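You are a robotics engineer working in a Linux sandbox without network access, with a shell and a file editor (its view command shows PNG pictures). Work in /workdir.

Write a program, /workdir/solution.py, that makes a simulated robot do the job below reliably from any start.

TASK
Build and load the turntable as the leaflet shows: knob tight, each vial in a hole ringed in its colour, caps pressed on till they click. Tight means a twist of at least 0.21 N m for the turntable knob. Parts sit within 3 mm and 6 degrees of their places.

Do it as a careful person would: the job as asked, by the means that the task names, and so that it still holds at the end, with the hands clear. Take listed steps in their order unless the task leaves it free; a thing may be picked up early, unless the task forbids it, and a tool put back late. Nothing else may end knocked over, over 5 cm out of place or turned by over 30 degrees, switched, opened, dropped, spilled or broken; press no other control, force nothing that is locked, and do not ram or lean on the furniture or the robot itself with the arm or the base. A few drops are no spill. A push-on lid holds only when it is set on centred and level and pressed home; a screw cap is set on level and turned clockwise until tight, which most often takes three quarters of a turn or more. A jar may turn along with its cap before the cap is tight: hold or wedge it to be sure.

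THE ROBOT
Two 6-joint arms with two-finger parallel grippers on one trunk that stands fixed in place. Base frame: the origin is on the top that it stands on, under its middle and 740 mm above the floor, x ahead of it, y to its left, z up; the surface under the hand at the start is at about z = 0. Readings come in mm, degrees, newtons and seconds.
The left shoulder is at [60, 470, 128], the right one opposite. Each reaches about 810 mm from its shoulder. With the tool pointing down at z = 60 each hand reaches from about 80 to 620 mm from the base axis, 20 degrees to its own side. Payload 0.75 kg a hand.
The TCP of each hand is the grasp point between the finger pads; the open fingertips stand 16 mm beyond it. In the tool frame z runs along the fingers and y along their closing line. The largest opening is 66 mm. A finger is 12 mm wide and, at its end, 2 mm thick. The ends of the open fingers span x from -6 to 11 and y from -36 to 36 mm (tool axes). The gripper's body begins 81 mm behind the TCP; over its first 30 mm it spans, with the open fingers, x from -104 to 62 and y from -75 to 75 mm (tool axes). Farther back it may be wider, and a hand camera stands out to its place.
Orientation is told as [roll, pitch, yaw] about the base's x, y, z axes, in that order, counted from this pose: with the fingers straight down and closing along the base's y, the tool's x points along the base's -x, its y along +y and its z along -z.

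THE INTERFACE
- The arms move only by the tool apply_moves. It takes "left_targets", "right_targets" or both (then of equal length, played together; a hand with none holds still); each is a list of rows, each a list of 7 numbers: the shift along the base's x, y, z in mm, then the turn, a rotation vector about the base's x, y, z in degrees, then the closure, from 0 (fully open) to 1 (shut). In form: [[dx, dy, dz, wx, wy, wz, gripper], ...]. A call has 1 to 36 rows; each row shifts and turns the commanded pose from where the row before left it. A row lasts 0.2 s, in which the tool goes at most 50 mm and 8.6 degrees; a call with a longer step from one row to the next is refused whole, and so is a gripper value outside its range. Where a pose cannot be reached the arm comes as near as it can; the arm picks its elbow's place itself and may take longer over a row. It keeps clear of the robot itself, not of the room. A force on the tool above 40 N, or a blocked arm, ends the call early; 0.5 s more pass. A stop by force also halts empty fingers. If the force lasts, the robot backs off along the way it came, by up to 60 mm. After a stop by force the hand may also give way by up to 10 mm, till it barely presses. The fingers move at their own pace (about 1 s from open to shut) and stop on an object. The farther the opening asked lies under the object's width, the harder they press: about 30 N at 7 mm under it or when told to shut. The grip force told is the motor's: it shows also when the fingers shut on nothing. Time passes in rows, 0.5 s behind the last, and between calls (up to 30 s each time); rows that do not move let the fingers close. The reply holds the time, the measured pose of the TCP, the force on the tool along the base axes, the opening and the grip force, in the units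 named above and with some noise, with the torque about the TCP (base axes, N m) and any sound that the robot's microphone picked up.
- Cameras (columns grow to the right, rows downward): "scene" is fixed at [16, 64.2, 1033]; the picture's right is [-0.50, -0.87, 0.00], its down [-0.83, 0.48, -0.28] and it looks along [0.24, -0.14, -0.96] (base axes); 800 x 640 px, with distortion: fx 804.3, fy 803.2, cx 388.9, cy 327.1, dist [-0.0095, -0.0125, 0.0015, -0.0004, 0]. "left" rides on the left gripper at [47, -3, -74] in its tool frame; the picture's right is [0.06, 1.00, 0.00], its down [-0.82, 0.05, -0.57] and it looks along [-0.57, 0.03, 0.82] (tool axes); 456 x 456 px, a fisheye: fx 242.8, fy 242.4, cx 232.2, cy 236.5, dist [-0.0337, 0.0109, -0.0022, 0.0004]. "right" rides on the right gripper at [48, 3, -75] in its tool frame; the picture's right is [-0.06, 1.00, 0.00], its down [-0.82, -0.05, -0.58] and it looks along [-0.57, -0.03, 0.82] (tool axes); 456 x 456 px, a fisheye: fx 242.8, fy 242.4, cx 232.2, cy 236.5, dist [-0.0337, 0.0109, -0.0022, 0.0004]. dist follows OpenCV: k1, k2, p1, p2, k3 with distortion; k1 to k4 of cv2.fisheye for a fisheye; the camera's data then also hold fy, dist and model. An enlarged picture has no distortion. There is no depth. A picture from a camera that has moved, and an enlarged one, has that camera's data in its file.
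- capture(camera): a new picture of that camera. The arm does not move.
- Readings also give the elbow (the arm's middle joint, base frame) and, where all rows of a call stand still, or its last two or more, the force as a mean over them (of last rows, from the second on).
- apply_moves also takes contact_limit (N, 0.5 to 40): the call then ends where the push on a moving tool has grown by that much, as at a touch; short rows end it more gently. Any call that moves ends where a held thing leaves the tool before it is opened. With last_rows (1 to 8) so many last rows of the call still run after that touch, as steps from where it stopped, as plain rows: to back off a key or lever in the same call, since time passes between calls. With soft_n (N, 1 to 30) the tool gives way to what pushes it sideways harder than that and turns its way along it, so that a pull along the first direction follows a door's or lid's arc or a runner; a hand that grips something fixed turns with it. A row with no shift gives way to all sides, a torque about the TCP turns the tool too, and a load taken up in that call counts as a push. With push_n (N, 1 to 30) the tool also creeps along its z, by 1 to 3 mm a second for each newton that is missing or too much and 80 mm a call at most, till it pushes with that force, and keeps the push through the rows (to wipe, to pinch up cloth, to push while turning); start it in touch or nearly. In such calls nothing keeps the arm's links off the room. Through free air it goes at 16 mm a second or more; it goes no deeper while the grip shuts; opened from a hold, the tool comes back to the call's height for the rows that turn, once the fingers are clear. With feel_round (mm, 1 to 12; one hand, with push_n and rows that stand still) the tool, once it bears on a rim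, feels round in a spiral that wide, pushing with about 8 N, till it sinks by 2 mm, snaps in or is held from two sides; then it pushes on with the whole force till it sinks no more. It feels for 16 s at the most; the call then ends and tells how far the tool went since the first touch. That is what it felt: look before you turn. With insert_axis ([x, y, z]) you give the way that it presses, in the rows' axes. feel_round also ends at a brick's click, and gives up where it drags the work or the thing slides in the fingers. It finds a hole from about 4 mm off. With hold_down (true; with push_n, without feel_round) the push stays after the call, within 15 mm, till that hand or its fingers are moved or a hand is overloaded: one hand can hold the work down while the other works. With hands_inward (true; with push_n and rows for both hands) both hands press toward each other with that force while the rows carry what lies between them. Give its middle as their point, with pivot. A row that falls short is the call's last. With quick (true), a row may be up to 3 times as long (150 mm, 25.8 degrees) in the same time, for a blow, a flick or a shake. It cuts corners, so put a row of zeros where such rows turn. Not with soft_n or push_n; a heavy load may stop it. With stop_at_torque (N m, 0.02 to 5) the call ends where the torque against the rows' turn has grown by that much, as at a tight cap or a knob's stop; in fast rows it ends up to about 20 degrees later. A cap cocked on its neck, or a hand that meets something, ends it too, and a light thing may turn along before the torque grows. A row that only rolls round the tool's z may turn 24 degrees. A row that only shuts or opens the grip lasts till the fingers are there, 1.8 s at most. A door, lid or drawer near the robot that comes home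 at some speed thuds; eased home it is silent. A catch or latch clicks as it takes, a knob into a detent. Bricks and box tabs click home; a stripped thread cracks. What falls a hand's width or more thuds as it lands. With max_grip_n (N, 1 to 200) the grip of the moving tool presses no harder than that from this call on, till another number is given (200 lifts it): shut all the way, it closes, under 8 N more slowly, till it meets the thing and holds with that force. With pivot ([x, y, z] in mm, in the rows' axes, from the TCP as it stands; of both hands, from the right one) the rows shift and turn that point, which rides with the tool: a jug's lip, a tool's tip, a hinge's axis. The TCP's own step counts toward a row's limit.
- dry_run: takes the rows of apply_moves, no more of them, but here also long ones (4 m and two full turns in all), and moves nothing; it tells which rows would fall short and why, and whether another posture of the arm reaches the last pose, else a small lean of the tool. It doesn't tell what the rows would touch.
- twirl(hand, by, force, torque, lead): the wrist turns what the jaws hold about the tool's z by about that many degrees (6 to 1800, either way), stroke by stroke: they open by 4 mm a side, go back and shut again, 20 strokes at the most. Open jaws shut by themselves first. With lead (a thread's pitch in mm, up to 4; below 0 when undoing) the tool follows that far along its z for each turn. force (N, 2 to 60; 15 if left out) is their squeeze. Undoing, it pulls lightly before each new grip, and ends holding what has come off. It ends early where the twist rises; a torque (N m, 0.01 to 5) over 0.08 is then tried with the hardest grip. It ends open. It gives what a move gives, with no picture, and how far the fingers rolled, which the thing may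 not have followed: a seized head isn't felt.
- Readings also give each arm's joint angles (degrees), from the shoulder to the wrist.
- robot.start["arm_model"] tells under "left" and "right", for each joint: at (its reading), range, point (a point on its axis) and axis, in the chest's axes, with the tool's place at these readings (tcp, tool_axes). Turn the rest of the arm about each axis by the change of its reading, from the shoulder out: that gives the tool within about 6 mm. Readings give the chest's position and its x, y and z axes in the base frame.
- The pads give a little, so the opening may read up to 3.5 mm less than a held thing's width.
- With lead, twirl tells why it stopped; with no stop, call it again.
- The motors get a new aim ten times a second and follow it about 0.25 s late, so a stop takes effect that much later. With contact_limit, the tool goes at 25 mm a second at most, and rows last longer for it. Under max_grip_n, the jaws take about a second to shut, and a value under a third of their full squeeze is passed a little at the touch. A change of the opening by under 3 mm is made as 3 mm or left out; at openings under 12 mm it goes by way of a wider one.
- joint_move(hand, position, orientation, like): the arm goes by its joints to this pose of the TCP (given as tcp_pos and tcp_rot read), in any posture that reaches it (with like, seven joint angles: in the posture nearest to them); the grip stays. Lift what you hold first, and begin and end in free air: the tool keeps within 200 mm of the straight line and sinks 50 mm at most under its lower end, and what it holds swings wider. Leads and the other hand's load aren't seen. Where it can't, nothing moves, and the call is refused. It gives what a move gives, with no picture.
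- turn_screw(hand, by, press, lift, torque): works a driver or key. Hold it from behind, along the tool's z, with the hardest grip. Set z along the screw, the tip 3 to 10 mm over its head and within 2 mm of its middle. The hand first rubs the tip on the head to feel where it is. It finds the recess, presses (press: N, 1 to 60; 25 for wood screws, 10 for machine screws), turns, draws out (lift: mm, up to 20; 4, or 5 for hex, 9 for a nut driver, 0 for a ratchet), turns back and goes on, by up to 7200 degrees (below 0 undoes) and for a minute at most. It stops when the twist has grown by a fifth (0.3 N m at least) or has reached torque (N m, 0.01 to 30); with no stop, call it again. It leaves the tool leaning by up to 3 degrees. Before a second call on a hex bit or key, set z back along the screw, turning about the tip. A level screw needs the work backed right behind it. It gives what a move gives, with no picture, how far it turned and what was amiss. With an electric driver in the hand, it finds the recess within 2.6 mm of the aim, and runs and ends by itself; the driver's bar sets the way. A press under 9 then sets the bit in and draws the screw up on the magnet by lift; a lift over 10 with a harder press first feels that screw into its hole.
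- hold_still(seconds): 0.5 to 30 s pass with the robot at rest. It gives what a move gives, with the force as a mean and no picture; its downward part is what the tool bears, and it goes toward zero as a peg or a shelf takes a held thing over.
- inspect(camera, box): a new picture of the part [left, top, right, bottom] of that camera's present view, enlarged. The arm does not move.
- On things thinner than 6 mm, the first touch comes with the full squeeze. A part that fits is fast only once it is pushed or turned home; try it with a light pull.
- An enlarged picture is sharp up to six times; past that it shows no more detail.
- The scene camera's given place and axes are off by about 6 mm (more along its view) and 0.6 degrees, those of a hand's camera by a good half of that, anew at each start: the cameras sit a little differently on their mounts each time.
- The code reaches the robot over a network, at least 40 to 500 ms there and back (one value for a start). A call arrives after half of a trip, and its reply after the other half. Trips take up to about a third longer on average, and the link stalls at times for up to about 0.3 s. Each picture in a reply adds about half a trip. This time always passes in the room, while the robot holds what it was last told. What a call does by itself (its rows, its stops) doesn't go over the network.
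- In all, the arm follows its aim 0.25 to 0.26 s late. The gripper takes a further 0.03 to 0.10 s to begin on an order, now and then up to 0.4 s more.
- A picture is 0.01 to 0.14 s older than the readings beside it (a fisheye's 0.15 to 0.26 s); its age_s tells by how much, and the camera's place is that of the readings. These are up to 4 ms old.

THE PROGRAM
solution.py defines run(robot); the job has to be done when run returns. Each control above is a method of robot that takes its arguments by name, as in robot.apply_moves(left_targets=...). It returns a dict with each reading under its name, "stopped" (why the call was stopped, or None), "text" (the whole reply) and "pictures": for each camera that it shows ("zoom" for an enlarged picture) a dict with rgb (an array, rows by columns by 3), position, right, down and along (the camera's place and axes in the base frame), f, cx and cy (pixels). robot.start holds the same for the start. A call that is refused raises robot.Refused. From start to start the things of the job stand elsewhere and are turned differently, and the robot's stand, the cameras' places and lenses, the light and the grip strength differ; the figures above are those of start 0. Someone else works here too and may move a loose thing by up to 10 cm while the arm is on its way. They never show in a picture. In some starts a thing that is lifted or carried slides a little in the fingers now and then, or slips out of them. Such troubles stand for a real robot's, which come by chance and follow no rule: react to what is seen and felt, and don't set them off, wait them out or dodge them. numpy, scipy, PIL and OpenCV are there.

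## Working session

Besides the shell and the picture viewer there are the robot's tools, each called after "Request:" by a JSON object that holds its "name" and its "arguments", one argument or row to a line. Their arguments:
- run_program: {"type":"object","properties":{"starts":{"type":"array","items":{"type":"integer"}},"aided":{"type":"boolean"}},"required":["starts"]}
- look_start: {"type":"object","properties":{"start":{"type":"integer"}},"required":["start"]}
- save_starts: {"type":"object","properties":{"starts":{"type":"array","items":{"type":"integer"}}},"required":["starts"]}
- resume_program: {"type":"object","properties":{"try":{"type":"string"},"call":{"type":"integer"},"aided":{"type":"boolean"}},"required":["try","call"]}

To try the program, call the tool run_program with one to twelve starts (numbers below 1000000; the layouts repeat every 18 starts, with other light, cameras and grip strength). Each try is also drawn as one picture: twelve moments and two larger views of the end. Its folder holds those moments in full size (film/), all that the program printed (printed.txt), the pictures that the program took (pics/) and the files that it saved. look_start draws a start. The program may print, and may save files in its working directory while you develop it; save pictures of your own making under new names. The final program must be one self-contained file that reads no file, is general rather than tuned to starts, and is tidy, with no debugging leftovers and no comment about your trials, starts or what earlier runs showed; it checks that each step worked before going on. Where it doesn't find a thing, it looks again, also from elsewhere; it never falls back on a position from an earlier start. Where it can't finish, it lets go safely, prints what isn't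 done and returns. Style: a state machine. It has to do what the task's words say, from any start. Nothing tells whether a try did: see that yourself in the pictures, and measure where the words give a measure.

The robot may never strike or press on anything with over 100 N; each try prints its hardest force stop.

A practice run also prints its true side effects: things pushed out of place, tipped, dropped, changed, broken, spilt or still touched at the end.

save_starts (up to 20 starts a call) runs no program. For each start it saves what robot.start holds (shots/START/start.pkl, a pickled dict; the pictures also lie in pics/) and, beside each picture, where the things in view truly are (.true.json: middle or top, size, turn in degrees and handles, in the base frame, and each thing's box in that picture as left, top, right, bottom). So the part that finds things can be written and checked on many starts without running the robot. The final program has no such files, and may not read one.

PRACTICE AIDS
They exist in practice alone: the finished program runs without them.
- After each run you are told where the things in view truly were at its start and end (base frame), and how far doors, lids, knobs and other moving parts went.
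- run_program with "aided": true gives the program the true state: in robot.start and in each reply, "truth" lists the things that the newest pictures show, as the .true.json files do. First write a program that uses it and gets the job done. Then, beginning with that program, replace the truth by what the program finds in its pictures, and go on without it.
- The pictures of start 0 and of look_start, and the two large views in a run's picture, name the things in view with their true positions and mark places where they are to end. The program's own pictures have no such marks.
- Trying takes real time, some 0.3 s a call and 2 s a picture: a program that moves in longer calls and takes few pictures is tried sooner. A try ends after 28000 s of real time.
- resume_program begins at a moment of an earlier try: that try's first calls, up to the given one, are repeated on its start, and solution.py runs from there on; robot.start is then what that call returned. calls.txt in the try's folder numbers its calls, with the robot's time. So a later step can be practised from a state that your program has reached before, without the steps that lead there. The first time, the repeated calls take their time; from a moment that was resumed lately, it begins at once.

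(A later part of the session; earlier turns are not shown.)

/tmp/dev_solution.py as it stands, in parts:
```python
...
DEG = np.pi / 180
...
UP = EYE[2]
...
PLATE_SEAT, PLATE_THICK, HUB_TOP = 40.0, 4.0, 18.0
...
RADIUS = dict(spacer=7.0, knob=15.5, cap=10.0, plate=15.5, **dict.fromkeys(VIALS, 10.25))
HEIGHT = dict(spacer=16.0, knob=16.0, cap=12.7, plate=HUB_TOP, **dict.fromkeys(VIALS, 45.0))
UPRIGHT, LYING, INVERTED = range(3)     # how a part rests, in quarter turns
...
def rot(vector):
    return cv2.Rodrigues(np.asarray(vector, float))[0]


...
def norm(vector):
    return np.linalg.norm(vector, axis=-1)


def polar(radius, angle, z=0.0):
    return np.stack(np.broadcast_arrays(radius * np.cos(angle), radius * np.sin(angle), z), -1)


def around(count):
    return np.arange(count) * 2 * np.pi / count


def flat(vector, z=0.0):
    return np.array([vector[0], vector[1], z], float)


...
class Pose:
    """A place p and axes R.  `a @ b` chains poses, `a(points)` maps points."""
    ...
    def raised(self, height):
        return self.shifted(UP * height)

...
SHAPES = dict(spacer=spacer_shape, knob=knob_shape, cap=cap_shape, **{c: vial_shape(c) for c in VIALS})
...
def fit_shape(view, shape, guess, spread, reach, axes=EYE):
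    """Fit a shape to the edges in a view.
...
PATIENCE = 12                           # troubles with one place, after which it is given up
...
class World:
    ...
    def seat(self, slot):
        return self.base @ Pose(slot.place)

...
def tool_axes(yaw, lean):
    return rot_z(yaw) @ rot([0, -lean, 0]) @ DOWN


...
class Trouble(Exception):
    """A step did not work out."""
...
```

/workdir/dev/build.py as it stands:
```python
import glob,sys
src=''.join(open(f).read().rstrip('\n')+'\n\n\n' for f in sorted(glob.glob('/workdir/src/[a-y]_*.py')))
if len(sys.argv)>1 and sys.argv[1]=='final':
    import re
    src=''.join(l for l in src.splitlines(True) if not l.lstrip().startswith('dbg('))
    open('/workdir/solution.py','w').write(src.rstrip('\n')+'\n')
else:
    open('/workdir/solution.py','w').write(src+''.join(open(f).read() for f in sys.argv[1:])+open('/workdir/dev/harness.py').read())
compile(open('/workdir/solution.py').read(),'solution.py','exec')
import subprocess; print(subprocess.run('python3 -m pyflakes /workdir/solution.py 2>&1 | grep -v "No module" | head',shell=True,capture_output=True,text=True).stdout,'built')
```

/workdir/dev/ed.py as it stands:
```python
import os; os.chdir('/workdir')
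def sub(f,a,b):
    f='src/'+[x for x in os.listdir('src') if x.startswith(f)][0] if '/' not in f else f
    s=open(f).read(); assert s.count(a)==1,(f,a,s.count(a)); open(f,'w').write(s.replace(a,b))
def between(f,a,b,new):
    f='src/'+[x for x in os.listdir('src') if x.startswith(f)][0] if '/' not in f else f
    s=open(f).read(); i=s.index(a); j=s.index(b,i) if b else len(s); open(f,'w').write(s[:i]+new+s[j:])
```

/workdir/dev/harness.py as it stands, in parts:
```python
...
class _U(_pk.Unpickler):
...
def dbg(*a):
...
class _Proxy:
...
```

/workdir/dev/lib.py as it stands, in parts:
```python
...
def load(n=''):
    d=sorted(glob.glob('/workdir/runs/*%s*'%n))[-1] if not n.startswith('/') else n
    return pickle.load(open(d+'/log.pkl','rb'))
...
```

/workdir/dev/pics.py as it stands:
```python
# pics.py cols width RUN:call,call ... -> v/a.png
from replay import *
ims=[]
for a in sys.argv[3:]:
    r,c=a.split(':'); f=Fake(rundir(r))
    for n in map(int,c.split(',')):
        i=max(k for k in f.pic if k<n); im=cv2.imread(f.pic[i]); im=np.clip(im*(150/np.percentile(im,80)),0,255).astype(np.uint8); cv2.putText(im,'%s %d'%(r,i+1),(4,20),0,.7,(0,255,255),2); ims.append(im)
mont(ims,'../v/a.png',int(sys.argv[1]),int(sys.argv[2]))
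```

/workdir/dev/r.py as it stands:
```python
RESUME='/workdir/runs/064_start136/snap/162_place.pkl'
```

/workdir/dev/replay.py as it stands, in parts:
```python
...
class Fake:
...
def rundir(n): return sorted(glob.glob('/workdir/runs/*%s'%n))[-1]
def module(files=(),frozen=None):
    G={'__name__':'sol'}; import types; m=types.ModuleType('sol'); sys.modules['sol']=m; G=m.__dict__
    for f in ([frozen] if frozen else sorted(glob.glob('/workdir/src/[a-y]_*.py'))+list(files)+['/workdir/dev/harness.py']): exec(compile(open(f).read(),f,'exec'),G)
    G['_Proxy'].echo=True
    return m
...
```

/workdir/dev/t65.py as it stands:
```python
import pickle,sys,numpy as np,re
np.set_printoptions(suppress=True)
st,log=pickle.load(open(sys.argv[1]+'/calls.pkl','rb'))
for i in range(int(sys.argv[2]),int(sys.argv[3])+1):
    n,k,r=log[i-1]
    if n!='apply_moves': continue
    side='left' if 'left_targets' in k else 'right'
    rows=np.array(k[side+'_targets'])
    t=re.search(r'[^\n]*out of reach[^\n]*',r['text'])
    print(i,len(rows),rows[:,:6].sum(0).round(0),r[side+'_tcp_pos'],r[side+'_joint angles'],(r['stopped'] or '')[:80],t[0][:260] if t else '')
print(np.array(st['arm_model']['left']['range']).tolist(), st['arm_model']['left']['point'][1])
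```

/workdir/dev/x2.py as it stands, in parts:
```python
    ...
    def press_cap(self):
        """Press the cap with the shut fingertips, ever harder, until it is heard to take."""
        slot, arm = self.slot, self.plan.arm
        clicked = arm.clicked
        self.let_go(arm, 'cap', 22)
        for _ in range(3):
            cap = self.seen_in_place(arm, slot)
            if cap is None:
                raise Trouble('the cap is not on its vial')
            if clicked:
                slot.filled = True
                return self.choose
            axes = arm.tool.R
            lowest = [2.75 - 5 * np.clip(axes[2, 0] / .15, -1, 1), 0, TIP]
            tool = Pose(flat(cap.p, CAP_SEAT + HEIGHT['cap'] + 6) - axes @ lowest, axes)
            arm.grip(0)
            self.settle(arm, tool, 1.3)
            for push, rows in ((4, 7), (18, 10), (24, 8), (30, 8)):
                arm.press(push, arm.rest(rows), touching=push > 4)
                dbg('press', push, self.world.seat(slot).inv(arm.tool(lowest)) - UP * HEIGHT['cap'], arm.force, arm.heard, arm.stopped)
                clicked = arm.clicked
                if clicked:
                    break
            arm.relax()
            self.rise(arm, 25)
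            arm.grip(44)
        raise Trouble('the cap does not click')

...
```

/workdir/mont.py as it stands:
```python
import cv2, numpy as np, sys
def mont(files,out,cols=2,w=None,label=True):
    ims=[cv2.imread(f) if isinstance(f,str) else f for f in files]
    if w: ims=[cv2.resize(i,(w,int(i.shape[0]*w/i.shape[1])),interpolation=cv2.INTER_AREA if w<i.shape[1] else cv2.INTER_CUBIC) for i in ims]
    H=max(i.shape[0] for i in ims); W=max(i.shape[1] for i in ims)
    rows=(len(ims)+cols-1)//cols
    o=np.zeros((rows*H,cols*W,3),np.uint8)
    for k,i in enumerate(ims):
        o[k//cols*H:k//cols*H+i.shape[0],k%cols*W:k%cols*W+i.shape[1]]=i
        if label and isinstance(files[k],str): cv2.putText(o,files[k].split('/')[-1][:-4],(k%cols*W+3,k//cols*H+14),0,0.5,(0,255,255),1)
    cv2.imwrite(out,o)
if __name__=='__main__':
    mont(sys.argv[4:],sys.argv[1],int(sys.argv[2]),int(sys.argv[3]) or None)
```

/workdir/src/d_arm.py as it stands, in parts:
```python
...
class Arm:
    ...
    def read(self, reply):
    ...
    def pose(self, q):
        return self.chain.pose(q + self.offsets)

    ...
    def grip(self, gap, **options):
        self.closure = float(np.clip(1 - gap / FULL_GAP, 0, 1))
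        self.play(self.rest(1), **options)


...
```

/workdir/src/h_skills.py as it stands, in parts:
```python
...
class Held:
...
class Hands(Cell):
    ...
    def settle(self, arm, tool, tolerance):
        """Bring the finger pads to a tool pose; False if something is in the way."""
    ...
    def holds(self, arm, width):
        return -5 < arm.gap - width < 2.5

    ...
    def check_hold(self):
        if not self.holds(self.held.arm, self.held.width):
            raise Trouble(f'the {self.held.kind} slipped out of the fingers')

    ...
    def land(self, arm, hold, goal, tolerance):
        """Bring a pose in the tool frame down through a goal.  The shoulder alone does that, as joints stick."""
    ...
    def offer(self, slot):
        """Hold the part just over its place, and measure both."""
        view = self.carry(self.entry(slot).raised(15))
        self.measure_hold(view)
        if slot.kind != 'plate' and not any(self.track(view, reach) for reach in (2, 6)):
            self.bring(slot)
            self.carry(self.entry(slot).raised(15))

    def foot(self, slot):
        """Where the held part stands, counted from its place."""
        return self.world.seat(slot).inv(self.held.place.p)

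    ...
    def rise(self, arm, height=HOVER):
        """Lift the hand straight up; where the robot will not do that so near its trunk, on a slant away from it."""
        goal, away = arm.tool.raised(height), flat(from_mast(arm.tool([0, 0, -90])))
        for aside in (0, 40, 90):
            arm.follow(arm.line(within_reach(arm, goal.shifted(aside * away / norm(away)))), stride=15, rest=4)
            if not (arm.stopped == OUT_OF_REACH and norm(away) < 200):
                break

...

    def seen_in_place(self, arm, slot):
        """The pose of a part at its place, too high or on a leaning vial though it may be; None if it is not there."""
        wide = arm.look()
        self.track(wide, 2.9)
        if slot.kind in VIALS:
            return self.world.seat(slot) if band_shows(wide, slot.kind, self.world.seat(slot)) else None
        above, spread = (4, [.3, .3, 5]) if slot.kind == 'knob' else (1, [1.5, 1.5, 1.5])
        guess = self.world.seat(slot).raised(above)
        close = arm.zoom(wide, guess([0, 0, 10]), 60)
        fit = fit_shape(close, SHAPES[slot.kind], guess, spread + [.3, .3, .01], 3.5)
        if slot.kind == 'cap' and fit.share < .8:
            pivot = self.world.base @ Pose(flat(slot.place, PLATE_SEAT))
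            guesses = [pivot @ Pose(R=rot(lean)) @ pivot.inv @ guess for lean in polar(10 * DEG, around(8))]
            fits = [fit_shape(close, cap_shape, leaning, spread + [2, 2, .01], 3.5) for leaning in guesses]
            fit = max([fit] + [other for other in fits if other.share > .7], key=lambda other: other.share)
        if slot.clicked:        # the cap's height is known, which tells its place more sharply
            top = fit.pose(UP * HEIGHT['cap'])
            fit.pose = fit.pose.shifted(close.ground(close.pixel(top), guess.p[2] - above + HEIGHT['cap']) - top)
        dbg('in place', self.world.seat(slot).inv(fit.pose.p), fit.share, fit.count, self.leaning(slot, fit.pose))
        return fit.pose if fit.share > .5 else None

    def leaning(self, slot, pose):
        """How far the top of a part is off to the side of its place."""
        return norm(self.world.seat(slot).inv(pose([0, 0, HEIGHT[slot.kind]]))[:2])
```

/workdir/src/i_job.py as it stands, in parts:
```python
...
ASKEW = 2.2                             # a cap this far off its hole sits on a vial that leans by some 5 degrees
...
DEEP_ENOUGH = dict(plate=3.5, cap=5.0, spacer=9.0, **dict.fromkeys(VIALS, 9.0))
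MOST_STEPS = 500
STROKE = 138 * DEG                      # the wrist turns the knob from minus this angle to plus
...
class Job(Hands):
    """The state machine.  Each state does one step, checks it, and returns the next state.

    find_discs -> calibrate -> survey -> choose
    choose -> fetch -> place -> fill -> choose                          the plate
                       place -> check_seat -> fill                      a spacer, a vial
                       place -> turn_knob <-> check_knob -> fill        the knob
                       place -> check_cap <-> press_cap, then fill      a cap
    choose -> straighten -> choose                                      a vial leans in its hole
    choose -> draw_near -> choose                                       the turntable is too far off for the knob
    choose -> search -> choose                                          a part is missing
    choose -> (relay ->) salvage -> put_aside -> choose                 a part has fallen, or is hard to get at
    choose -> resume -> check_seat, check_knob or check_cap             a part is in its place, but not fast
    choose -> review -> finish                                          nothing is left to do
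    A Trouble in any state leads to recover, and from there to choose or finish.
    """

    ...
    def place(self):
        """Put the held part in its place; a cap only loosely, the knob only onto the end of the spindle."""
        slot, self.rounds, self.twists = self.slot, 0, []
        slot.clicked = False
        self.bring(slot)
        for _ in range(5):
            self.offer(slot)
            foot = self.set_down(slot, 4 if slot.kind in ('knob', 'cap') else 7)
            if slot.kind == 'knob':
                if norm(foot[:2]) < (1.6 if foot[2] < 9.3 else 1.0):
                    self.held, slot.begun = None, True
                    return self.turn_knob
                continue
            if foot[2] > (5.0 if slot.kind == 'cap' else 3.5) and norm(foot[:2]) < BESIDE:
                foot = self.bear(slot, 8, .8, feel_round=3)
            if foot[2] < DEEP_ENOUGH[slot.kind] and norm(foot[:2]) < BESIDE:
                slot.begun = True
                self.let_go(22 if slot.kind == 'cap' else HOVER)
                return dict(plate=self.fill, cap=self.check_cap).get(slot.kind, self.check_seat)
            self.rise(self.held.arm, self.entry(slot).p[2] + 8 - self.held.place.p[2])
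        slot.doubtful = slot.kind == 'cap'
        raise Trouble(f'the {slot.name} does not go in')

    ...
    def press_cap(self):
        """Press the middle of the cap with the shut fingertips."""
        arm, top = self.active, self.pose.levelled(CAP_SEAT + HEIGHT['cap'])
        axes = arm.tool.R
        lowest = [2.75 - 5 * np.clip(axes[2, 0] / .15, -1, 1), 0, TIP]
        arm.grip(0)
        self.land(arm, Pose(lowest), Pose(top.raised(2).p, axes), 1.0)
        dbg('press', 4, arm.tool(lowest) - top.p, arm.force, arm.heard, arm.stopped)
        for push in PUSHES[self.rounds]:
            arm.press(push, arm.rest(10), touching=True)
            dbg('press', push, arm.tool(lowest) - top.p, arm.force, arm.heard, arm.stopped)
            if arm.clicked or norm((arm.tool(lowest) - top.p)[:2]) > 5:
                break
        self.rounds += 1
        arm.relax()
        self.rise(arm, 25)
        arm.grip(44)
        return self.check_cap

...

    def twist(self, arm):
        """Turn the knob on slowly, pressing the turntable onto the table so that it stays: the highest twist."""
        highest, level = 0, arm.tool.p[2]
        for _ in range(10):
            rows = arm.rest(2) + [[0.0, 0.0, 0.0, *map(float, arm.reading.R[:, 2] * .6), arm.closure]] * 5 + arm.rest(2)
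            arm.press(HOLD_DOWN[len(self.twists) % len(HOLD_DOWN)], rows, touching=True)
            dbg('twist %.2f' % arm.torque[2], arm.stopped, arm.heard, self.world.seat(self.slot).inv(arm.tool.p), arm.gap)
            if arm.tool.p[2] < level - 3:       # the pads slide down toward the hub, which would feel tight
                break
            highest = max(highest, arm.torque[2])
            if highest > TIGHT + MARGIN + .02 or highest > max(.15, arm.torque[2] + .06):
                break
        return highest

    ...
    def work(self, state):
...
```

```bash
cd /workdir; grep -v "examine\|settle" runs/066_start152/dbg.txt | sed -n '/== cap in hole 6/,$p' | cut -c1-170 | head -40
```

```text
[622] == cap in hole 6 right 10.0 1.74 [ 187.0 -392.7   -0.0]
[625] locate cap [0.1 0.3 0.2] 1.0 40
[629] gripped 19.2 33.2
[632] turntable [0.2 0.1 0.0] [-0.6 -0.2  0.1] 0.92 88
[635] hold [-0.2 -0.1  0.5] [0.1 0.6 0.0] 1.0 40
[635] turntable [-0.0 -0.1  0.2] [ 0.1  0.2 -0.1] 0.93 94
[635] align [-0.9  2.6] 1.9 15.22
[636] align [ 1.1 -0.2] 0.24 5.76
[637] align [0.4 0.0] 0.27 6.61
[638] entry [-1.0  0.2  4.3]  [-1.1 -3.3  0.2]
[639] bear 4 [-1.5 -0.8 -0.4]  [ 0.0 -0.1  6.5] 
[642] turntable [-0.1 -0.1  0.2] [ 0.0  0.1 -0.0] 0.99 102
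[643] in place [-0.5 -0.1 -0.3] 1.0 40 0.52
[644] align [ 3.0 -0.6] 0.44 4.97
[645] align [-0.6  0.1] 0.36 6.11
[646] press 4 [ 2.1 -1.8  0.3] [-0.8 -1.6  1.8]  
[647] press 17 [ 3.6 -1.8 -1.2] [ 2.3  2.5 18.0]  
[648] press 22 [ 3.9 -1.7 -1.4] [ 0.9  1.7 24.4]  
[652] turntable [-0.1  0.2 -0.2] [ 0.0  0.1 -0.0] 0.93 107
[653] in place [-1.0 -1.0  0.7] 0.18 40 1.43
[653] TROUBLE the cap in hole 6 is not in its place   
[653] state recover
[655] state resume
[657] turntable [-0.3 -0.3 -0.1] [ 0.1 -0.4  0.0] 0.93 167
[659] turntable [-0.1 -0.1 -0.4] [0.2 0.2 0.0] 0.95 118
[660] in place [ 1.4  1.9 -0.6] 0.2 40 2.35
[660] TROUBLE the cap in hole 6 is not in its place   
[660] state recover
[662] state resume
[665] turntable [ 0.3 -0.1 -0.5] [-0.2 -0.3 -0.2] 0.89 166
[667] turntable [-0.3  0.2 -0.4] [-0.1 -0.1  0.0] 0.92 129
[668] in place [-1.5  0.3  1.9] 0.15 40 1.57
[668] TROUBLE the cap in hole 6 is not in its place   
[668] state recover
[670] state search
[670] search 0 ['cap'] [398.6  -6.7   0.0]
[692] state search
[692] search 1 ['cap'] [398.6  -6.7   0.0]
[793] state search
[793] search 2 ['cap'] [398.6  -6.7   0.0]
```

```bash
cd /workdir/dev; python3 pics.py 4 390 066_start147:182,193,194,198,201,209 066_start152:643,652,653,657,660,668; cd ..; python3 dev/t65.py runs/066_start147 183 193 | cut -c1-170
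```

```text
183 6 [ 1. -3.  6. -3. -1.  0.] [281.5, -26.8, 97.9] [66.5, 40.2, 0.0, 53.9, -1.3, 84.3, 5.2]  
184 6 [ -3.   1. -18.   2.   2.   0.] [279.4, -26.0, 94.8] [66.5, 40.4, 0.0, 54.1, -0.9, 84.5, 5.2]  
185 6 [ 2. -1.  0. -0. -1. -0.] [279.8, -26.9, 93.1] [66.5, 40.8, 0.0, 53.8, -0.9, 84.6, 5.2]  
186 5 [-0.  0. -5.  1.  0. -0.] [279.9, -27.2, 91.0] [66.5, 40.8, 0.0, 54.1, -0.9, 84.0, 5.2]  
187 12 [0. 0. 0. 0. 0. 0.] [280.1, -26.9, 90.2] [66.5, 40.8, 0.0, 54.3, -1.0, 84.0, 5.2]  
188 1 [ 0. -0.  4. -0. -0. -0.] [280.0, -26.5, 90.5] [66.4, 40.8, 0.0, 54.2, -1.0, 84.2, 5.3]  
189 19 [  -0.    0.   -0.    4.   -3. -143.] [278.3, -27.5, 91.4] [66.5, 40.8, 0.0, 54.0, -0.7, 84.2, -138.3]  
190 1 [ 0. -0.  6. -1. -0.  0.] [278.2, -27.0, 91.6] [66.5, 40.8, 0.0, 54.0, -0.7, 84.4, -138.3]  
191 1 [0. 0. 0. 0. 0. 0.] [278.3, -27.0, 92.0] [66.5, 40.8, 0.0, 53.9, -0.7, 84.5, -138.3]  
192 36 [  0.   0.  -0.  -8.  10. 276.] [279.1, -27.7, 92.5] [66.5, 40.8, 0.0, 53.8, -0.7, 84.3, 138.3]  
[[-175.0, 175.0], [-104.0, 70.0], [0.0, 0.0], [2.0, 178.0], [-175.0, 175.0], [-105.0, 126.0], [-175.0, 175.0]] [60.0, 470.0, 0.0]
```

View /workdir/v/a.png

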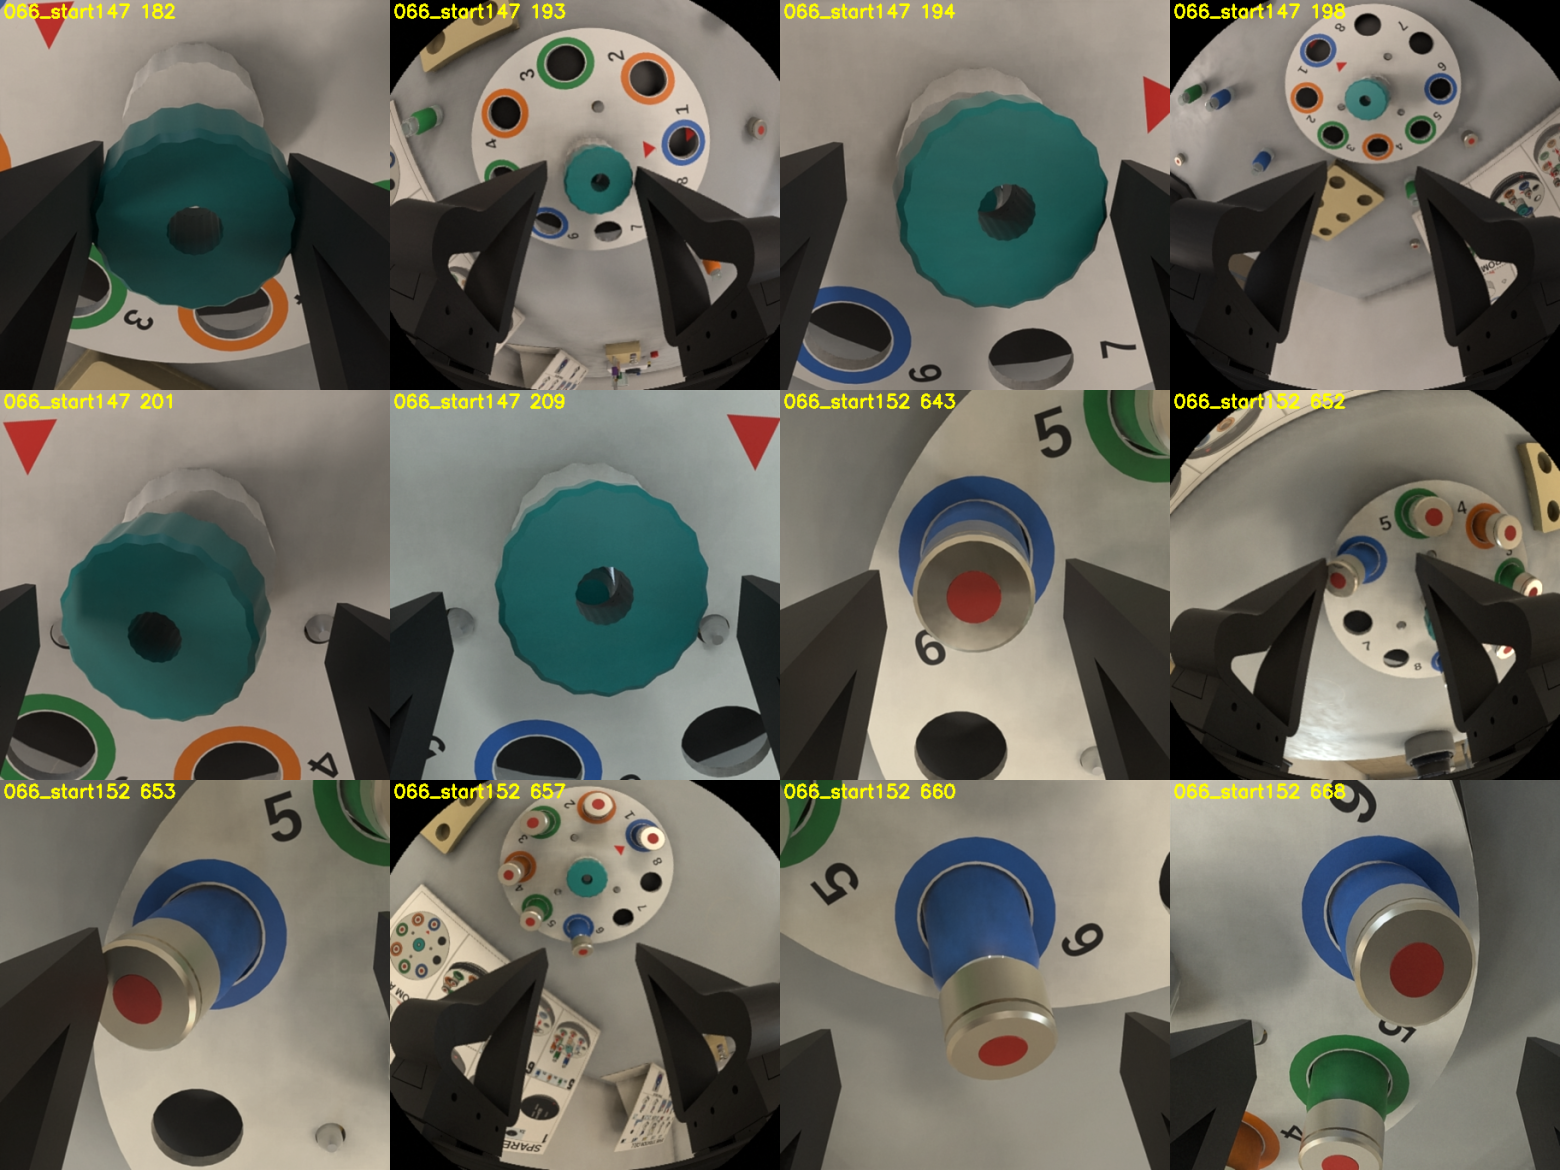

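```bash
cd /workdir/dev; cat > t71.py <<'E'
import re,glob,numpy as np
np.set_printoptions(precision=1,suppress=True,linewidth=200)
def nums(l): return [float(x) for x in re.findall(r'-?\d+\.\d+',l)]
rows=[]
for d in sorted(glob.glob('/workdir/runs/05[4-9]_*')+glob.glob('/workdir/runs/06*')):
    try: L=open(d+'/dbg.txt').read().split('\n')
    except: continue
    ks=[i for i,l in enumerate(L) if '== knob' in l]
    if not ks: continue
    L=L[ks[-1]:]; s=next((i for i,l in enumerate(L) if '] stroke' in l),None)
    if s is None: continue
    h=[l for l in L[:s] if '] hold' in l]; b=[l for l in L[:s] if '] bear' in l]; p=next((l for l in L[s:] if 'in place' in l),None)
    if not (h and b and p): continue
    rows.append((nums(b[-1])[2],d.split('/')[-1],len(b),nums(h[-1])[:3],nums(b[-1])[:3],nums(L[s])[2:5],nums(p)[2:4]))
rows.sort()
print(len(rows),np.percentile([r[0] for r in rows],[0,10,50,75,90]),'hold z',np.percentile([r[3][2] for r in rows],[0,10,50,75,90,98]),'after',np.percentile([r[6][0] for r in rows],[0,10,50,75,90,98]))
for r in rows[-14:]: print(*r[1:])
# cap presses
P=[]
for d in sorted(glob.glob('/workdir/runs/05[6-9]_*')+glob.glob('/workdir/runs/06*')):
    try: L=open(d+'/dbg.txt').read().split('\n')
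    except: continue
    for i,l in enumerate(L):
        if '] press 4 ' in l:
            k=i+1
            while '] press' in L[k]: k+=1
            p=next((x for x in L[k:k+4] if 'in place' in x),None)
            if p: P.append((np.hypot(*nums(l)[:2]),np.hypot(*nums(L[k-1])[:2]),'snap' in L[k-1] or 'click' in L[k-1],k-i-1,nums(p)[-1] if nums(p)[3]>.5 else 9))
P=np.array(P,float); print(len(P))
for a,b in ((0,1),(1,1.5),(1.5,2),(2,2.5),(2.5,9)):
    q=P[(P[:,0]>=a)&(P[:,0]<b)]; print(a,b,len(q),'end off %.1f'%q[:,1].mean(),'click %.2f'%q[:,2].mean(),'two pushes %.2f'%(q[:,3]>1).mean(),'leans',(q[:,4]>2.2).sum())
E
python3 t71.py
```

```text
65 [7.6 8.  8.5 8.6 8.9] hold z [-0.4  0.1  1.3  2.   2.7  3.9] after [4.3 7.1 7.6 7.9 8.2 8.5]
057_start95 1 [-0.1, -0.3, 1.0] [0.2, -0.2, 8.8] [-0.6, -0.2, 29.6] [7.1, 0.81]
060_start110 2 [0.1, -0.1, 0.2] [0.4, -0.3, 8.8] [2.1, 0.6, 28.4] [7.7, 0.84]
060_start115 1 [-1.2, 0.4, 1.0] [0.5, -0.1, 8.8] [0.3, -0.4, 29.2] [8.0, 0.89]
064_start135 2 [-0.1, -0.0, 0.3] [-0.3, 1.0, 8.8] [-1.3, 0.9, 27.9] [7.6, 0.84]
066_start146 1 [-0.7, -0.1, 1.2] [0.7, -1.3, 8.8] [1.2, -0.7, 29.8] [8.4, 0.84]
057_start99 3 [-0.0, -0.0, 0.1] [-0.4, 1.0, 8.9] [-0.1, -0.1, 28.0] [7.1, 0.82]
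058_start104 1 [-0.8, 0.3, 0.8] [0.7, -1.2, 8.9] [1.5, -0.7, 28.7] [8.2, 0.88]
063_start127 1 [-0.7, 0.6, 1.7] [1.0, -0.2, 8.9] [0.4, 1.1, 26.4] [7.8, 0.78]
058_start95 1 [-1.1, -0.2, 1.3] [0.5, -0.2, 9.2] [-1.2, 0.1, 27.4] [7.1, 0.78]
066_start154 1 [-0.9, -0.2, 2.7] [0.5, -0.4, 9.3] [0.3, -1.3, 27.0] [7.5, 0.88]
058_start103 1 [-0.9, 0.1, 0.9] [-0.3, -0.4, 9.5] [-0.4, -0.6, 28.9] [8.5, 0.84]
057_start102 1 [-0.3, 0.1, 1.4] [0.3, -0.4, 10.5] [0.2, 0.5, 27.7] [8.4, 0.88]
066_start147 1 [-1.7, -0.1, 2.6] [0.0, 0.6, 10.5] [1.3, 2.0, 29.2] [4.3, 0.1]
064_start134 2 [-0.0, 0.0, 0.0] [0.2, -0.5, 11.1] [-0.0, 0.4, 27.7] [7.6, 0.78]
390
0 1 173 end off 1.1 click 0.64 two pushes 0.01 leans 0
1 1.5 110 end off 1.6 click 0.66 two pushes 0.07 leans 0
1.5 2 62 end off 2.2 click 0.74 two pushes 0.06 leans 0
2 2.5 29 end off 2.8 click 0.62 two pushes 0.14 leans 0
2.5 9 16 end off 3.7 click 0.69 two pushes 0.19 leans 2
```

```bash
cd /workdir/dev; cat > /tmp/e.py <<'E'
from ed import *
between('h_skills',"        if slot.kind == 'cap' and fit.share < .8:","        if slot.clicked:","""        if fit.share < dict(cap=.8, knob=.6).get(slot.kind, 0):
            fit = max([fit, *self.fits_askew(close, slot)], key=lambda other: other.share)
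""")
sub('h_skills',"""    def seen_in_place(self, arm, slot):""","""    def fits_askew(self, view, slot):
        \"\"\"The good fits of a cap on a vial that leans, or of a knob that is perched on the spindle's end.\"\"\"
        above, spread = (10, [2, 2, 2, 5, 5, .01]) if slot.kind == 'knob' else (1, [1.5, 1.5, 1.5, 2, 2, .01])
        pivot, upright = self.world.base @ Pose(flat(slot.place, PLATE_SEAT)), self.world.seat(slot).raised(above)
        for lean in np.vstack([polar(angle * DEG, around(count)) for angle, count in ((5, 5), (11, 9), (17, 14))]):
            fit = fit_shape(view, SHAPES[slot.kind], pivot @ Pose(R=rot(lean)) @ pivot.inv @ upright, spread, 3.5)
            if fit.share > .7:
                yield fit

    def seen_in_place(self, arm, slot):""")
sub('h_skills',"""The pose of a part at its place, too high or on a leaning vial though it may be; None if it is not there.""","""The pose of a part at its place, too high or askew though it may be; None if it is not there.""")
sub('i_job',"""        for _ in range(5):
            self.offer(slot)""","""        for attempt in range(5):
            self.offer(slot)""")
sub('i_job',"""                if norm(foot[:2]) < (1.6 if foot[2] < 9.3 else 1.0):""","""                if norm(foot[:2]) < (1.6 if foot[2] < ON_SPINDLE else 1.0 if attempt > 1 else 0):""")
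sub('i_job',"""MOST_STEPS = 500""","""ON_SPINDLE = 9.5                        # the spindle is inside a knob that is no higher than this over its seat
MOST_STEPS = 500""")
sub('i_job',"""        self.land(arm, Pose(lowest), Pose(top.raised(2).p, axes), 1.0)
        dbg('press', 4, arm.tool(lowest) - top.p, arm.force, arm.heard, arm.stopped)
""","""        for _ in range(3):
            self.land(arm, Pose(lowest), Pose(top.raised(2).p, axes), 1.0)
            dbg('press', 4, arm.tool(lowest) - top.p, arm.force, arm.heard, arm.stopped)
            if norm((arm.tool(lowest) - top.p)[:2]) < 2:
                break
""")
between('i_job',"        self.rounds += 1\n        if self.rounds > 18:","    def twist(self","""        if self.leaning(self.slot, self.pose) > ASKEW or height > ON_SPINDLE and self.rounds > 1:
            return self.lift_knob
        self.rounds += 1
        if self.rounds > 18:
            self.slot.failures += PATIENCE // 2
            raise Trouble('the knob does not get tight')
        self.grip_knob(self.world.seat(self.slot)([0, 0, max(height, 0) + 22]))
        return self.turn_knob

    def lift_knob(self):
        \"\"\"Take a knob that has missed the thread off the spindle, to begin anew with it.\"\"\"
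        arm, width, middle = self.active, 2 * RADIUS['knob'], self.pose(UP * HEIGHT['knob'] / 2)
        self.slot.failures += 1
        self.grip_knob(middle + UP * 14)
        if not self.holds(arm, width):
            raise Trouble('the fingers missed the knob')
        hold = arm.tool.inv @ Pose(middle - UP * HEIGHT['knob'] / 2)
        hold.p[1] = 0
        self.held, self.slot.begun = Held(arm, 'knob', hold, width, UPRIGHT), False
        self.rise(arm)
        self.check_hold()
        return self.put_aside

    def grip_knob(self, point):
        \"\"\"Shut the upright hand, as it is turned, with its TCP at a point.\"\"\"
        arm = self.active
        tool = Pose(point, tool_axes(np.arctan2(-arm.tool.R[0, 1], arm.tool.R[1, 1]), 0))
        if norm((arm.tool.p - tool.p) * [1, 1, .4]) > 1.3:
            self.settle(arm, tool, 1.2)
        arm.grip(0)

""")
sub('i_job',"""    choose -> straighten -> choose  ""","""    check_knob -> lift_knob -> put_aside -> choose                      the knob has missed the thread
    choose -> straighten -> choose  """)
E
PYTHONPATH=. python3 /tmp/e.py; cat > t72.py <<'E'
from replay import *
import time
m=module(); np.set_printoptions(precision=1,suppress=True,linewidth=200)
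for run,n in (('066_start147',192),('066_start147',199),('066_start147',207),('066_start152',651),('066_start152',658),('066_start152',666)):
    f=Fake(rundir(run)); u=m._U(open(glob.glob(f.d+'/snap/%d_check*.pkl'%n)[0],'rb')); u.robot=m._Proxy(f); j=u.load(); f.i=n
    t=time.time(); p=j.seen_in_place(j.active,j.slot); print(run,n,p and (p.tilt/m.DEG,p([0,0,8 if j.slot.kind=='knob' else 6.35])),'%.1f s'%(time.time()-t))
E
python3 t72.py
```

```text
[1] turntable [ 0.2 -0.4 -0.3] [ 0.3  0.3 -0.0] 0.97 190
[2] in place [ 1.9  2.1 11.1] 0.89 80 7.12
066_start147 192 (np.float64(15.372492985041013), array([275.7, -28.3,  78.9])) 0.5 s
[3] turntable [-0.5 -0.2  0.5] [-0.0  0.1 -0.1] 0.92 181
[4] in place [ 1.9  1.0 11.1] 0.91 80 6.51
066_start147 199 (np.float64(15.603150893004138), array([275.2, -26.6,  79.1])) 0.4 s
[5] turntable [-0.7 -0.2  0.1] [0.0 0.1 0.1] 0.93 201
[6] in place [ 2.7  0.8 10.8] 0.84 80 6.99
066_start147 207 (np.float64(15.970511231466345), array([274.8, -27.9,  77.0])) 0.5 s
[7] turntable [-0.1  0.2 -0.2] [ 0.0  0.1 -0.0] 0.93 107
[8] in place [-0.7 -7.0  0.2] 1.0 40 10.94
066_start152 651 (np.float64(17.70333176274913), array([400.6,   2.7,  68.0])) 0.3 s
[9] turntable [-0.1 -0.1 -0.4] [0.2 0.2 0.0] 0.95 118
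[10] in place [-1.3 -7.9  0.5] 1.0 40 11.95
066_start152 658 (np.float64(17.73815846506532), array([400.6,   2.9,  68.3])) 0.3 s
[11] turntable [-0.3  0.2 -0.4] [-0.1 -0.1  0.0] 0.92 129
[12] in place [-1.8 -6.9  0.6] 1.0 40 10.99
066_start152 666 (np.float64(17.63017571898857), array([400.8,   2.1,  67.4])) 0.3 s
```

```bash
cd /workdir; cat > dev/x1.py <<'E'
def resumed(job,name):
    slot=job.slot; nxt=job.world.next_slot
    job.world.__class__.next_slot=lambda w: None if slot.filled else nxt()
    job.work(getattr(job,name))
E
echo "RESUME='/workdir/runs/066_start147/snap/192_check_knob.pkl'" > dev/r.py; python3 dev/build.py dev/r.py dev/x1.py
```

```text
 built
```

Request:
{"name": "resume_program", "arguments": {
  "try": "runs/066_start147",
  "call": 192
}}

```text
start 147: the program ran to its end; ended at 798 s after 143 calls; force stops 0; side effects: none; picture: runs/067_start147/film.png
truly, at the start (base frame, mm): turntable base middle [281.0, -23.0, 35.0], turned -88.0 degrees; brass spacer middle [222.0, 181.0, 8.0], turned -58.0 degrees; brass spacer middle [-13.0, 128.0, 8.0], turned 43.0 degrees; brass spacer middle [269.0, 98.0, 8.0], turned 136.0 degrees; hole plate middle [352.0, 225.0, 9.0], turned 7.0 degrees; blue banded vial middle [233.0, -186.0, 23.0], turned 134.0 degrees; orange banded vial middle [154.0, 149.0, 23.0], turned -12.0 degrees; green banded vial middle [93.0, -155.0, 23.0], turned -8.0 degrees; orange banded vial middle [366.0, -326.0, 23.0], turned 25.0 degrees; green banded vial middle [418.0, -90.0, 23.0], turned -116.0 degrees; blue banded vial middle [142.0, -138.0, 23.0], turned 133.0 degrees; turntable knob middle [95.0, 284.0, 8.0], turned 117.0 degrees; snap cap middle [544.0, -183.0, 6.0], turned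 23.0 degrees; snap cap middle [416.0, 14.0, 6.0], turned -167.0 degrees; snap cap middle [312.0, -321.0, 6.0], turned 160.0 degrees; snap cap middle [50.0, -104.0, 6.0], turned 61.0 degrees
truly, at the end (base frame, mm): turntable base middle [281.0, -24.0, 35.0], turned -89.0 degrees; brass spacer middle [315.0, -23.0, 32.0], turned -11.0 degrees; brass spacer middle [269.0, 8.0, 32.0], turned 29.0 degrees; brass spacer middle [270.0, -56.0, 32.0], turned 98.0 degrees; hole plate middle [282.0, -24.0, 49.0], turned -89.0 degrees; blue banded vial middle [233.0, -186.0, 23.0], turned 134.0 degrees; orange banded vial middle [154.0, 149.0, 23.0], turned -12.0 degrees; green banded vial middle [93.0, -155.0, 23.0], turned -8.0 degrees; orange banded vial middle [366.0, -326.0, 23.0], turned 25.0 degrees; green banded vial middle [418.0, -90.0, 23.0], turned -116.0 degrees; blue banded vial middle [142.0, -138.0, 23.0], turned 133.0 degrees; turntable knob middle [281.0, -24.0, 66.0], turned -161.0 degrees; snap cap middle [544.0, -183.0, 6.0], turned 23.0 degrees; snap cap middle [416.0, 14.0, 6.0], turned -167.0 degrees; snap cap middle [312.0, -321.0, 6.0], turned 160.0 degrees; snap cap middle [50.0, -104.0, 6.0], turned 61.0 degrees
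put_aside: the knob slipped out of the fingers
Not done: vial in hole 1, vial in hole 2, vial in hole 3, vial in hole 4, vial in hole 5, vial in hole 6, cap in hole 1, cap in hole 2, cap in hole 3, cap in hole 4, cap in hole 5, cap in hole 6
calls 143 real 185
```

```bash
cd /workdir; grep -v "examine\|align\|twist 0.[01]" runs/067_start147/dbg.txt | cut -c1-150 | head -44; echo "RESUME='/workdir/runs/066_start152/snap/651_check_cap.pkl'" > dev/r.py; python3 dev/build.py dev/r.py dev/x1.py
```

```text
[193] turntable [ 0.1 -0.4 -0.3] [ 0.3  0.3 -0.0] 0.98 190
[194] in place [ 2.2  2.2 11.2] 0.9 79 7.17
[194] state lift_knob
[195] settle [0.2 1.1 0.1]
[197] state put_aside
[200] hold [ 1.1  0.1 -0.3] [-0.4 -7.8 -0.0] 0.42 72
[201] touch [-2.5 -3.1  7.9] [-0.2 -0.1  1.6]
[203] TROUBLE the knob slipped out of the fingers   
[203] state recover
[205] state search
[205] search 0 ['knob'] [152.7  25.8   0.0]
[207] == knob left 0.0 0.01 [156.1  29.3   0.0]
[209] turntable [ 0.6  0.6 -0.1] [-0.3 -0.3  0.1] 0.93 238
[215] settle [ 1.7 -1.1  0.1]
[216] settle [-1.4  0.4  0.0]
[217] settle [-0.5  0.9 -0.9]
[218] gripped 30.4 33.4
[221] turntable [-0.5 -0.4  0.2] [-0.0 -0.1 -0.0] 0.95 156
[224] hold [-0.8 -0.1  3.4] [ 0.2 -0.2  0.0] 0.86 70
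[224] turntable [0.2 0.0 0.1] [-0.0  0.0 -0.0] 0.92 151
[233] entry [ 0.6 -1.0  9.1]  [-0.6  1.7 -0.2]
[234] bear 4 [ 0.6 -1.3  8.0]  [-1.6  2.7  9.3] 
[236] stroke 0.05 30.0 [-1.0  0.3 24.2] 
[240] turntable [-0.1 -0.4  0.1] [ 0.2  0.4 -0.0] 0.96 193
[241] in place [ 0.5 -0.2  7.9] 0.85 78 0.57
[242] settle [-0.6 -1.1  0.3]
[243] settle [-1.1  0.4 -0.9]
[246] stroke 0.02 29.6 [ 0.4 -1.0 29.3] 
[250] turntable [-0.1  0.2  0.1] [ 0.1  0.0 -0.0] 0.96 192
[251] in place [ 0.5 -0.2  7.0] 0.89 80 0.63
[254] stroke 0.07 30.6 [-1.4 -0.6 29.7] 
[258] turntable [-0.0 -0.1 -0.0] [-0.0  0.0 -0.0] 0.95 193
[259] in place [ 0.6 -0.2  6.2] 0.81 80 0.65
[260] settle [-0.7 -0.3  1.9]
[261] settle [-0.7 -0.0 -1.9]
[264] stroke 0.0 29.6 [-1.3 -0.2 24.6] 
[268] turntable [ 0.2 -0.0 -0.3] [ 0.0 -0.0 -0.0] 0.97 191
[269] in place [ 0.6 -0.3  5.0] 0.89 80 0.71
[270] settle [-0.4  0.0  0.6]
[273] stroke 0.06 29.9 [-1.3 -0.6 26.7] 
[277] turntable [-0.0 -0.1  0.2] [-0.0  0.0  0.0] 0.97 192
[278] in place [ 0.5 -0.3  4.1] 0.86 80 0.66
[279] settle [ 0.9 -0.0 -0.0]
[282] stroke 0.02 30.8 [-0.1 -0.9 21.8] 
 built
```

Request:
{"name": "resume_program", "arguments": {
  "try": "runs/066_start152",
  "call": 651
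}}

```text
start 152: the program ran to its end; ended at 1266 s after 60 calls; force stops 0; side effects: none; picture: runs/068_start152/film.png
truly, at the start (base frame, mm): turntable base middle [350.0, -49.0, 35.0], turned -91.0 degrees; brass spacer middle [301.0, -243.0, 8.0], turned -44.0 degrees; brass spacer middle [388.0, 61.0, 8.0], turned -51.0 degrees; brass spacer middle [411.0, 104.0, 8.0], turned -122.0 degrees; hole plate middle [289.0, 265.0, 9.0], turned -14.0 degrees; blue banded vial middle [487.0, -60.0, 23.0], turned -156.0 degrees; orange banded vial middle [62.0, -310.0, 23.0], turned -57.0 degrees; green banded vial middle [482.0, -203.0, 23.0], turned -92.0 degrees; orange banded vial middle [48.0, -243.0, 23.0], turned 77.0 degrees; green banded vial middle [207.0, -272.0, 23.0], turned -82.0 degrees; blue banded vial middle [215.0, 77.0, 23.0], turned -56.0 degrees; turntable knob middle [130.0, 91.0, 8.0], turned 80.0 degrees; snap cap middle [285.0, -178.0, 6.0], turned -51.0 degrees; snap cap middle [303.0, -423.0, 6.0], turned -87.0 degrees; snap cap middle [112.0, -86.0, 6.0], turned 58.0 degrees; snap cap middle [463.0, 84.0, 6.0], turned -137.0 degrees
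truly, at the end (base frame, mm): turntable base middle [350.0, -49.0, 35.0], turned -91.0 degrees; hole plate middle [351.0, -50.0, 49.0], turned -91.0 degrees; blue banded vial middle [397.0, -7.0, 47.0], turned -167.0 degrees; orange banded vial middle [394.0, -95.0, 47.0], turned -95.0 degrees; green banded vial middle [413.0, -51.0, 47.0], turned -64.0 degrees; orange banded vial middle [306.0, -92.0, 47.0], turned 60.0 degrees; green banded vial middle [350.0, -111.0, 47.0], turned -68.0 degrees; blue banded vial middle [289.0, -48.0, 47.0], turned -76.0 degrees; turntable knob middle [350.0, -49.0, 66.0], turned 29.0 degrees; snap cap middle [306.0, -92.0, 67.0], turned -50.0 degrees; snap cap middle [413.0, -51.0, 67.0], turned -45.0 degrees; snap cap middle [350.0, -112.0, 68.0], turned 27.0 degrees; snap cap middle [394.0, -95.0, 67.0], turned -161.0 degrees; snap cap middle [397.0, -7.0, 67.0], turned 36.0 degrees; snap cap middle [289.0, -48.0, 67.0], turned 117.0 degrees; gas inlet tube middle [371.0, 470.0, 54.0], turned -90.0 degrees
check_cap: the vial in hole 6 leans
The turntable is built and loaded.
calls 60 real 41
```

```bash
cd /workdir; grep -v "examine\|align\|settle\|turntable" runs/068_start152/dbg.txt | cut -c1-130 | head -24; python3 dev/build.py final; python3 dev/tidy.py solution.py; python3 dev/build.py; rm -rf bak/src_v9; cp -r src bak/src_v9
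```

```text
[653] in place [-0.7 -7.1  0.2] 1.0 40 10.95
[653] TROUBLE the vial in hole 6 leans   
[653] state recover
[655] state straighten
[655] == straighten left 0.26 [-0.7 -0.7  0.0] 10.0
[665] pinched 19.9 20.3 [-2.4  3.1  0.7] 
[667] == straighten left 2.73 [-0.9  0.5  0.0] 19.0
[676] pinched 18.9 17.2 [ 3.6 -5.6 -0.9] 
[678] state resume
[684] in place [ 0.1  0.6 -0.2] 1.0 40 0.58
[688] press 4 [-0.2  1.5  1.2] [-3.1 -4.6 -0.4]  
[689] press 17 [ 0.8  3.8 -1.2] [ 2.6  3.1 17.4] snap 
[694] in place [-0.3  0.6  0.0] 1.0 40 0.68
[694] state review
[698] in place [ 0.6 -0.6  1.0] 0.81 80 0.96
[700] in place [-0.3 -0.4 -0.0] 1.0 40 0.5
[702] in place [-0.0 -0.6 -0.0] 0.98 40 0.61
[704] in place [-0.5 -0.1  0.0] 1.0 40 0.49
[706] in place [-0.3 -0.3 -0.0] 1.0 40 0.47
[708] in place [ 0.2 -0.4 -0.0] 1.0 40 0.42
[710] in place [-0.5  0.2  0.0] 1.0 40 0.58
[710] state finish
 built
lines 2411 long []
leftover []
unused local cap_shape {'eye'}
heard 0; squeeze 0; force 1; torque 2; firmness 1; told 2;  built
```

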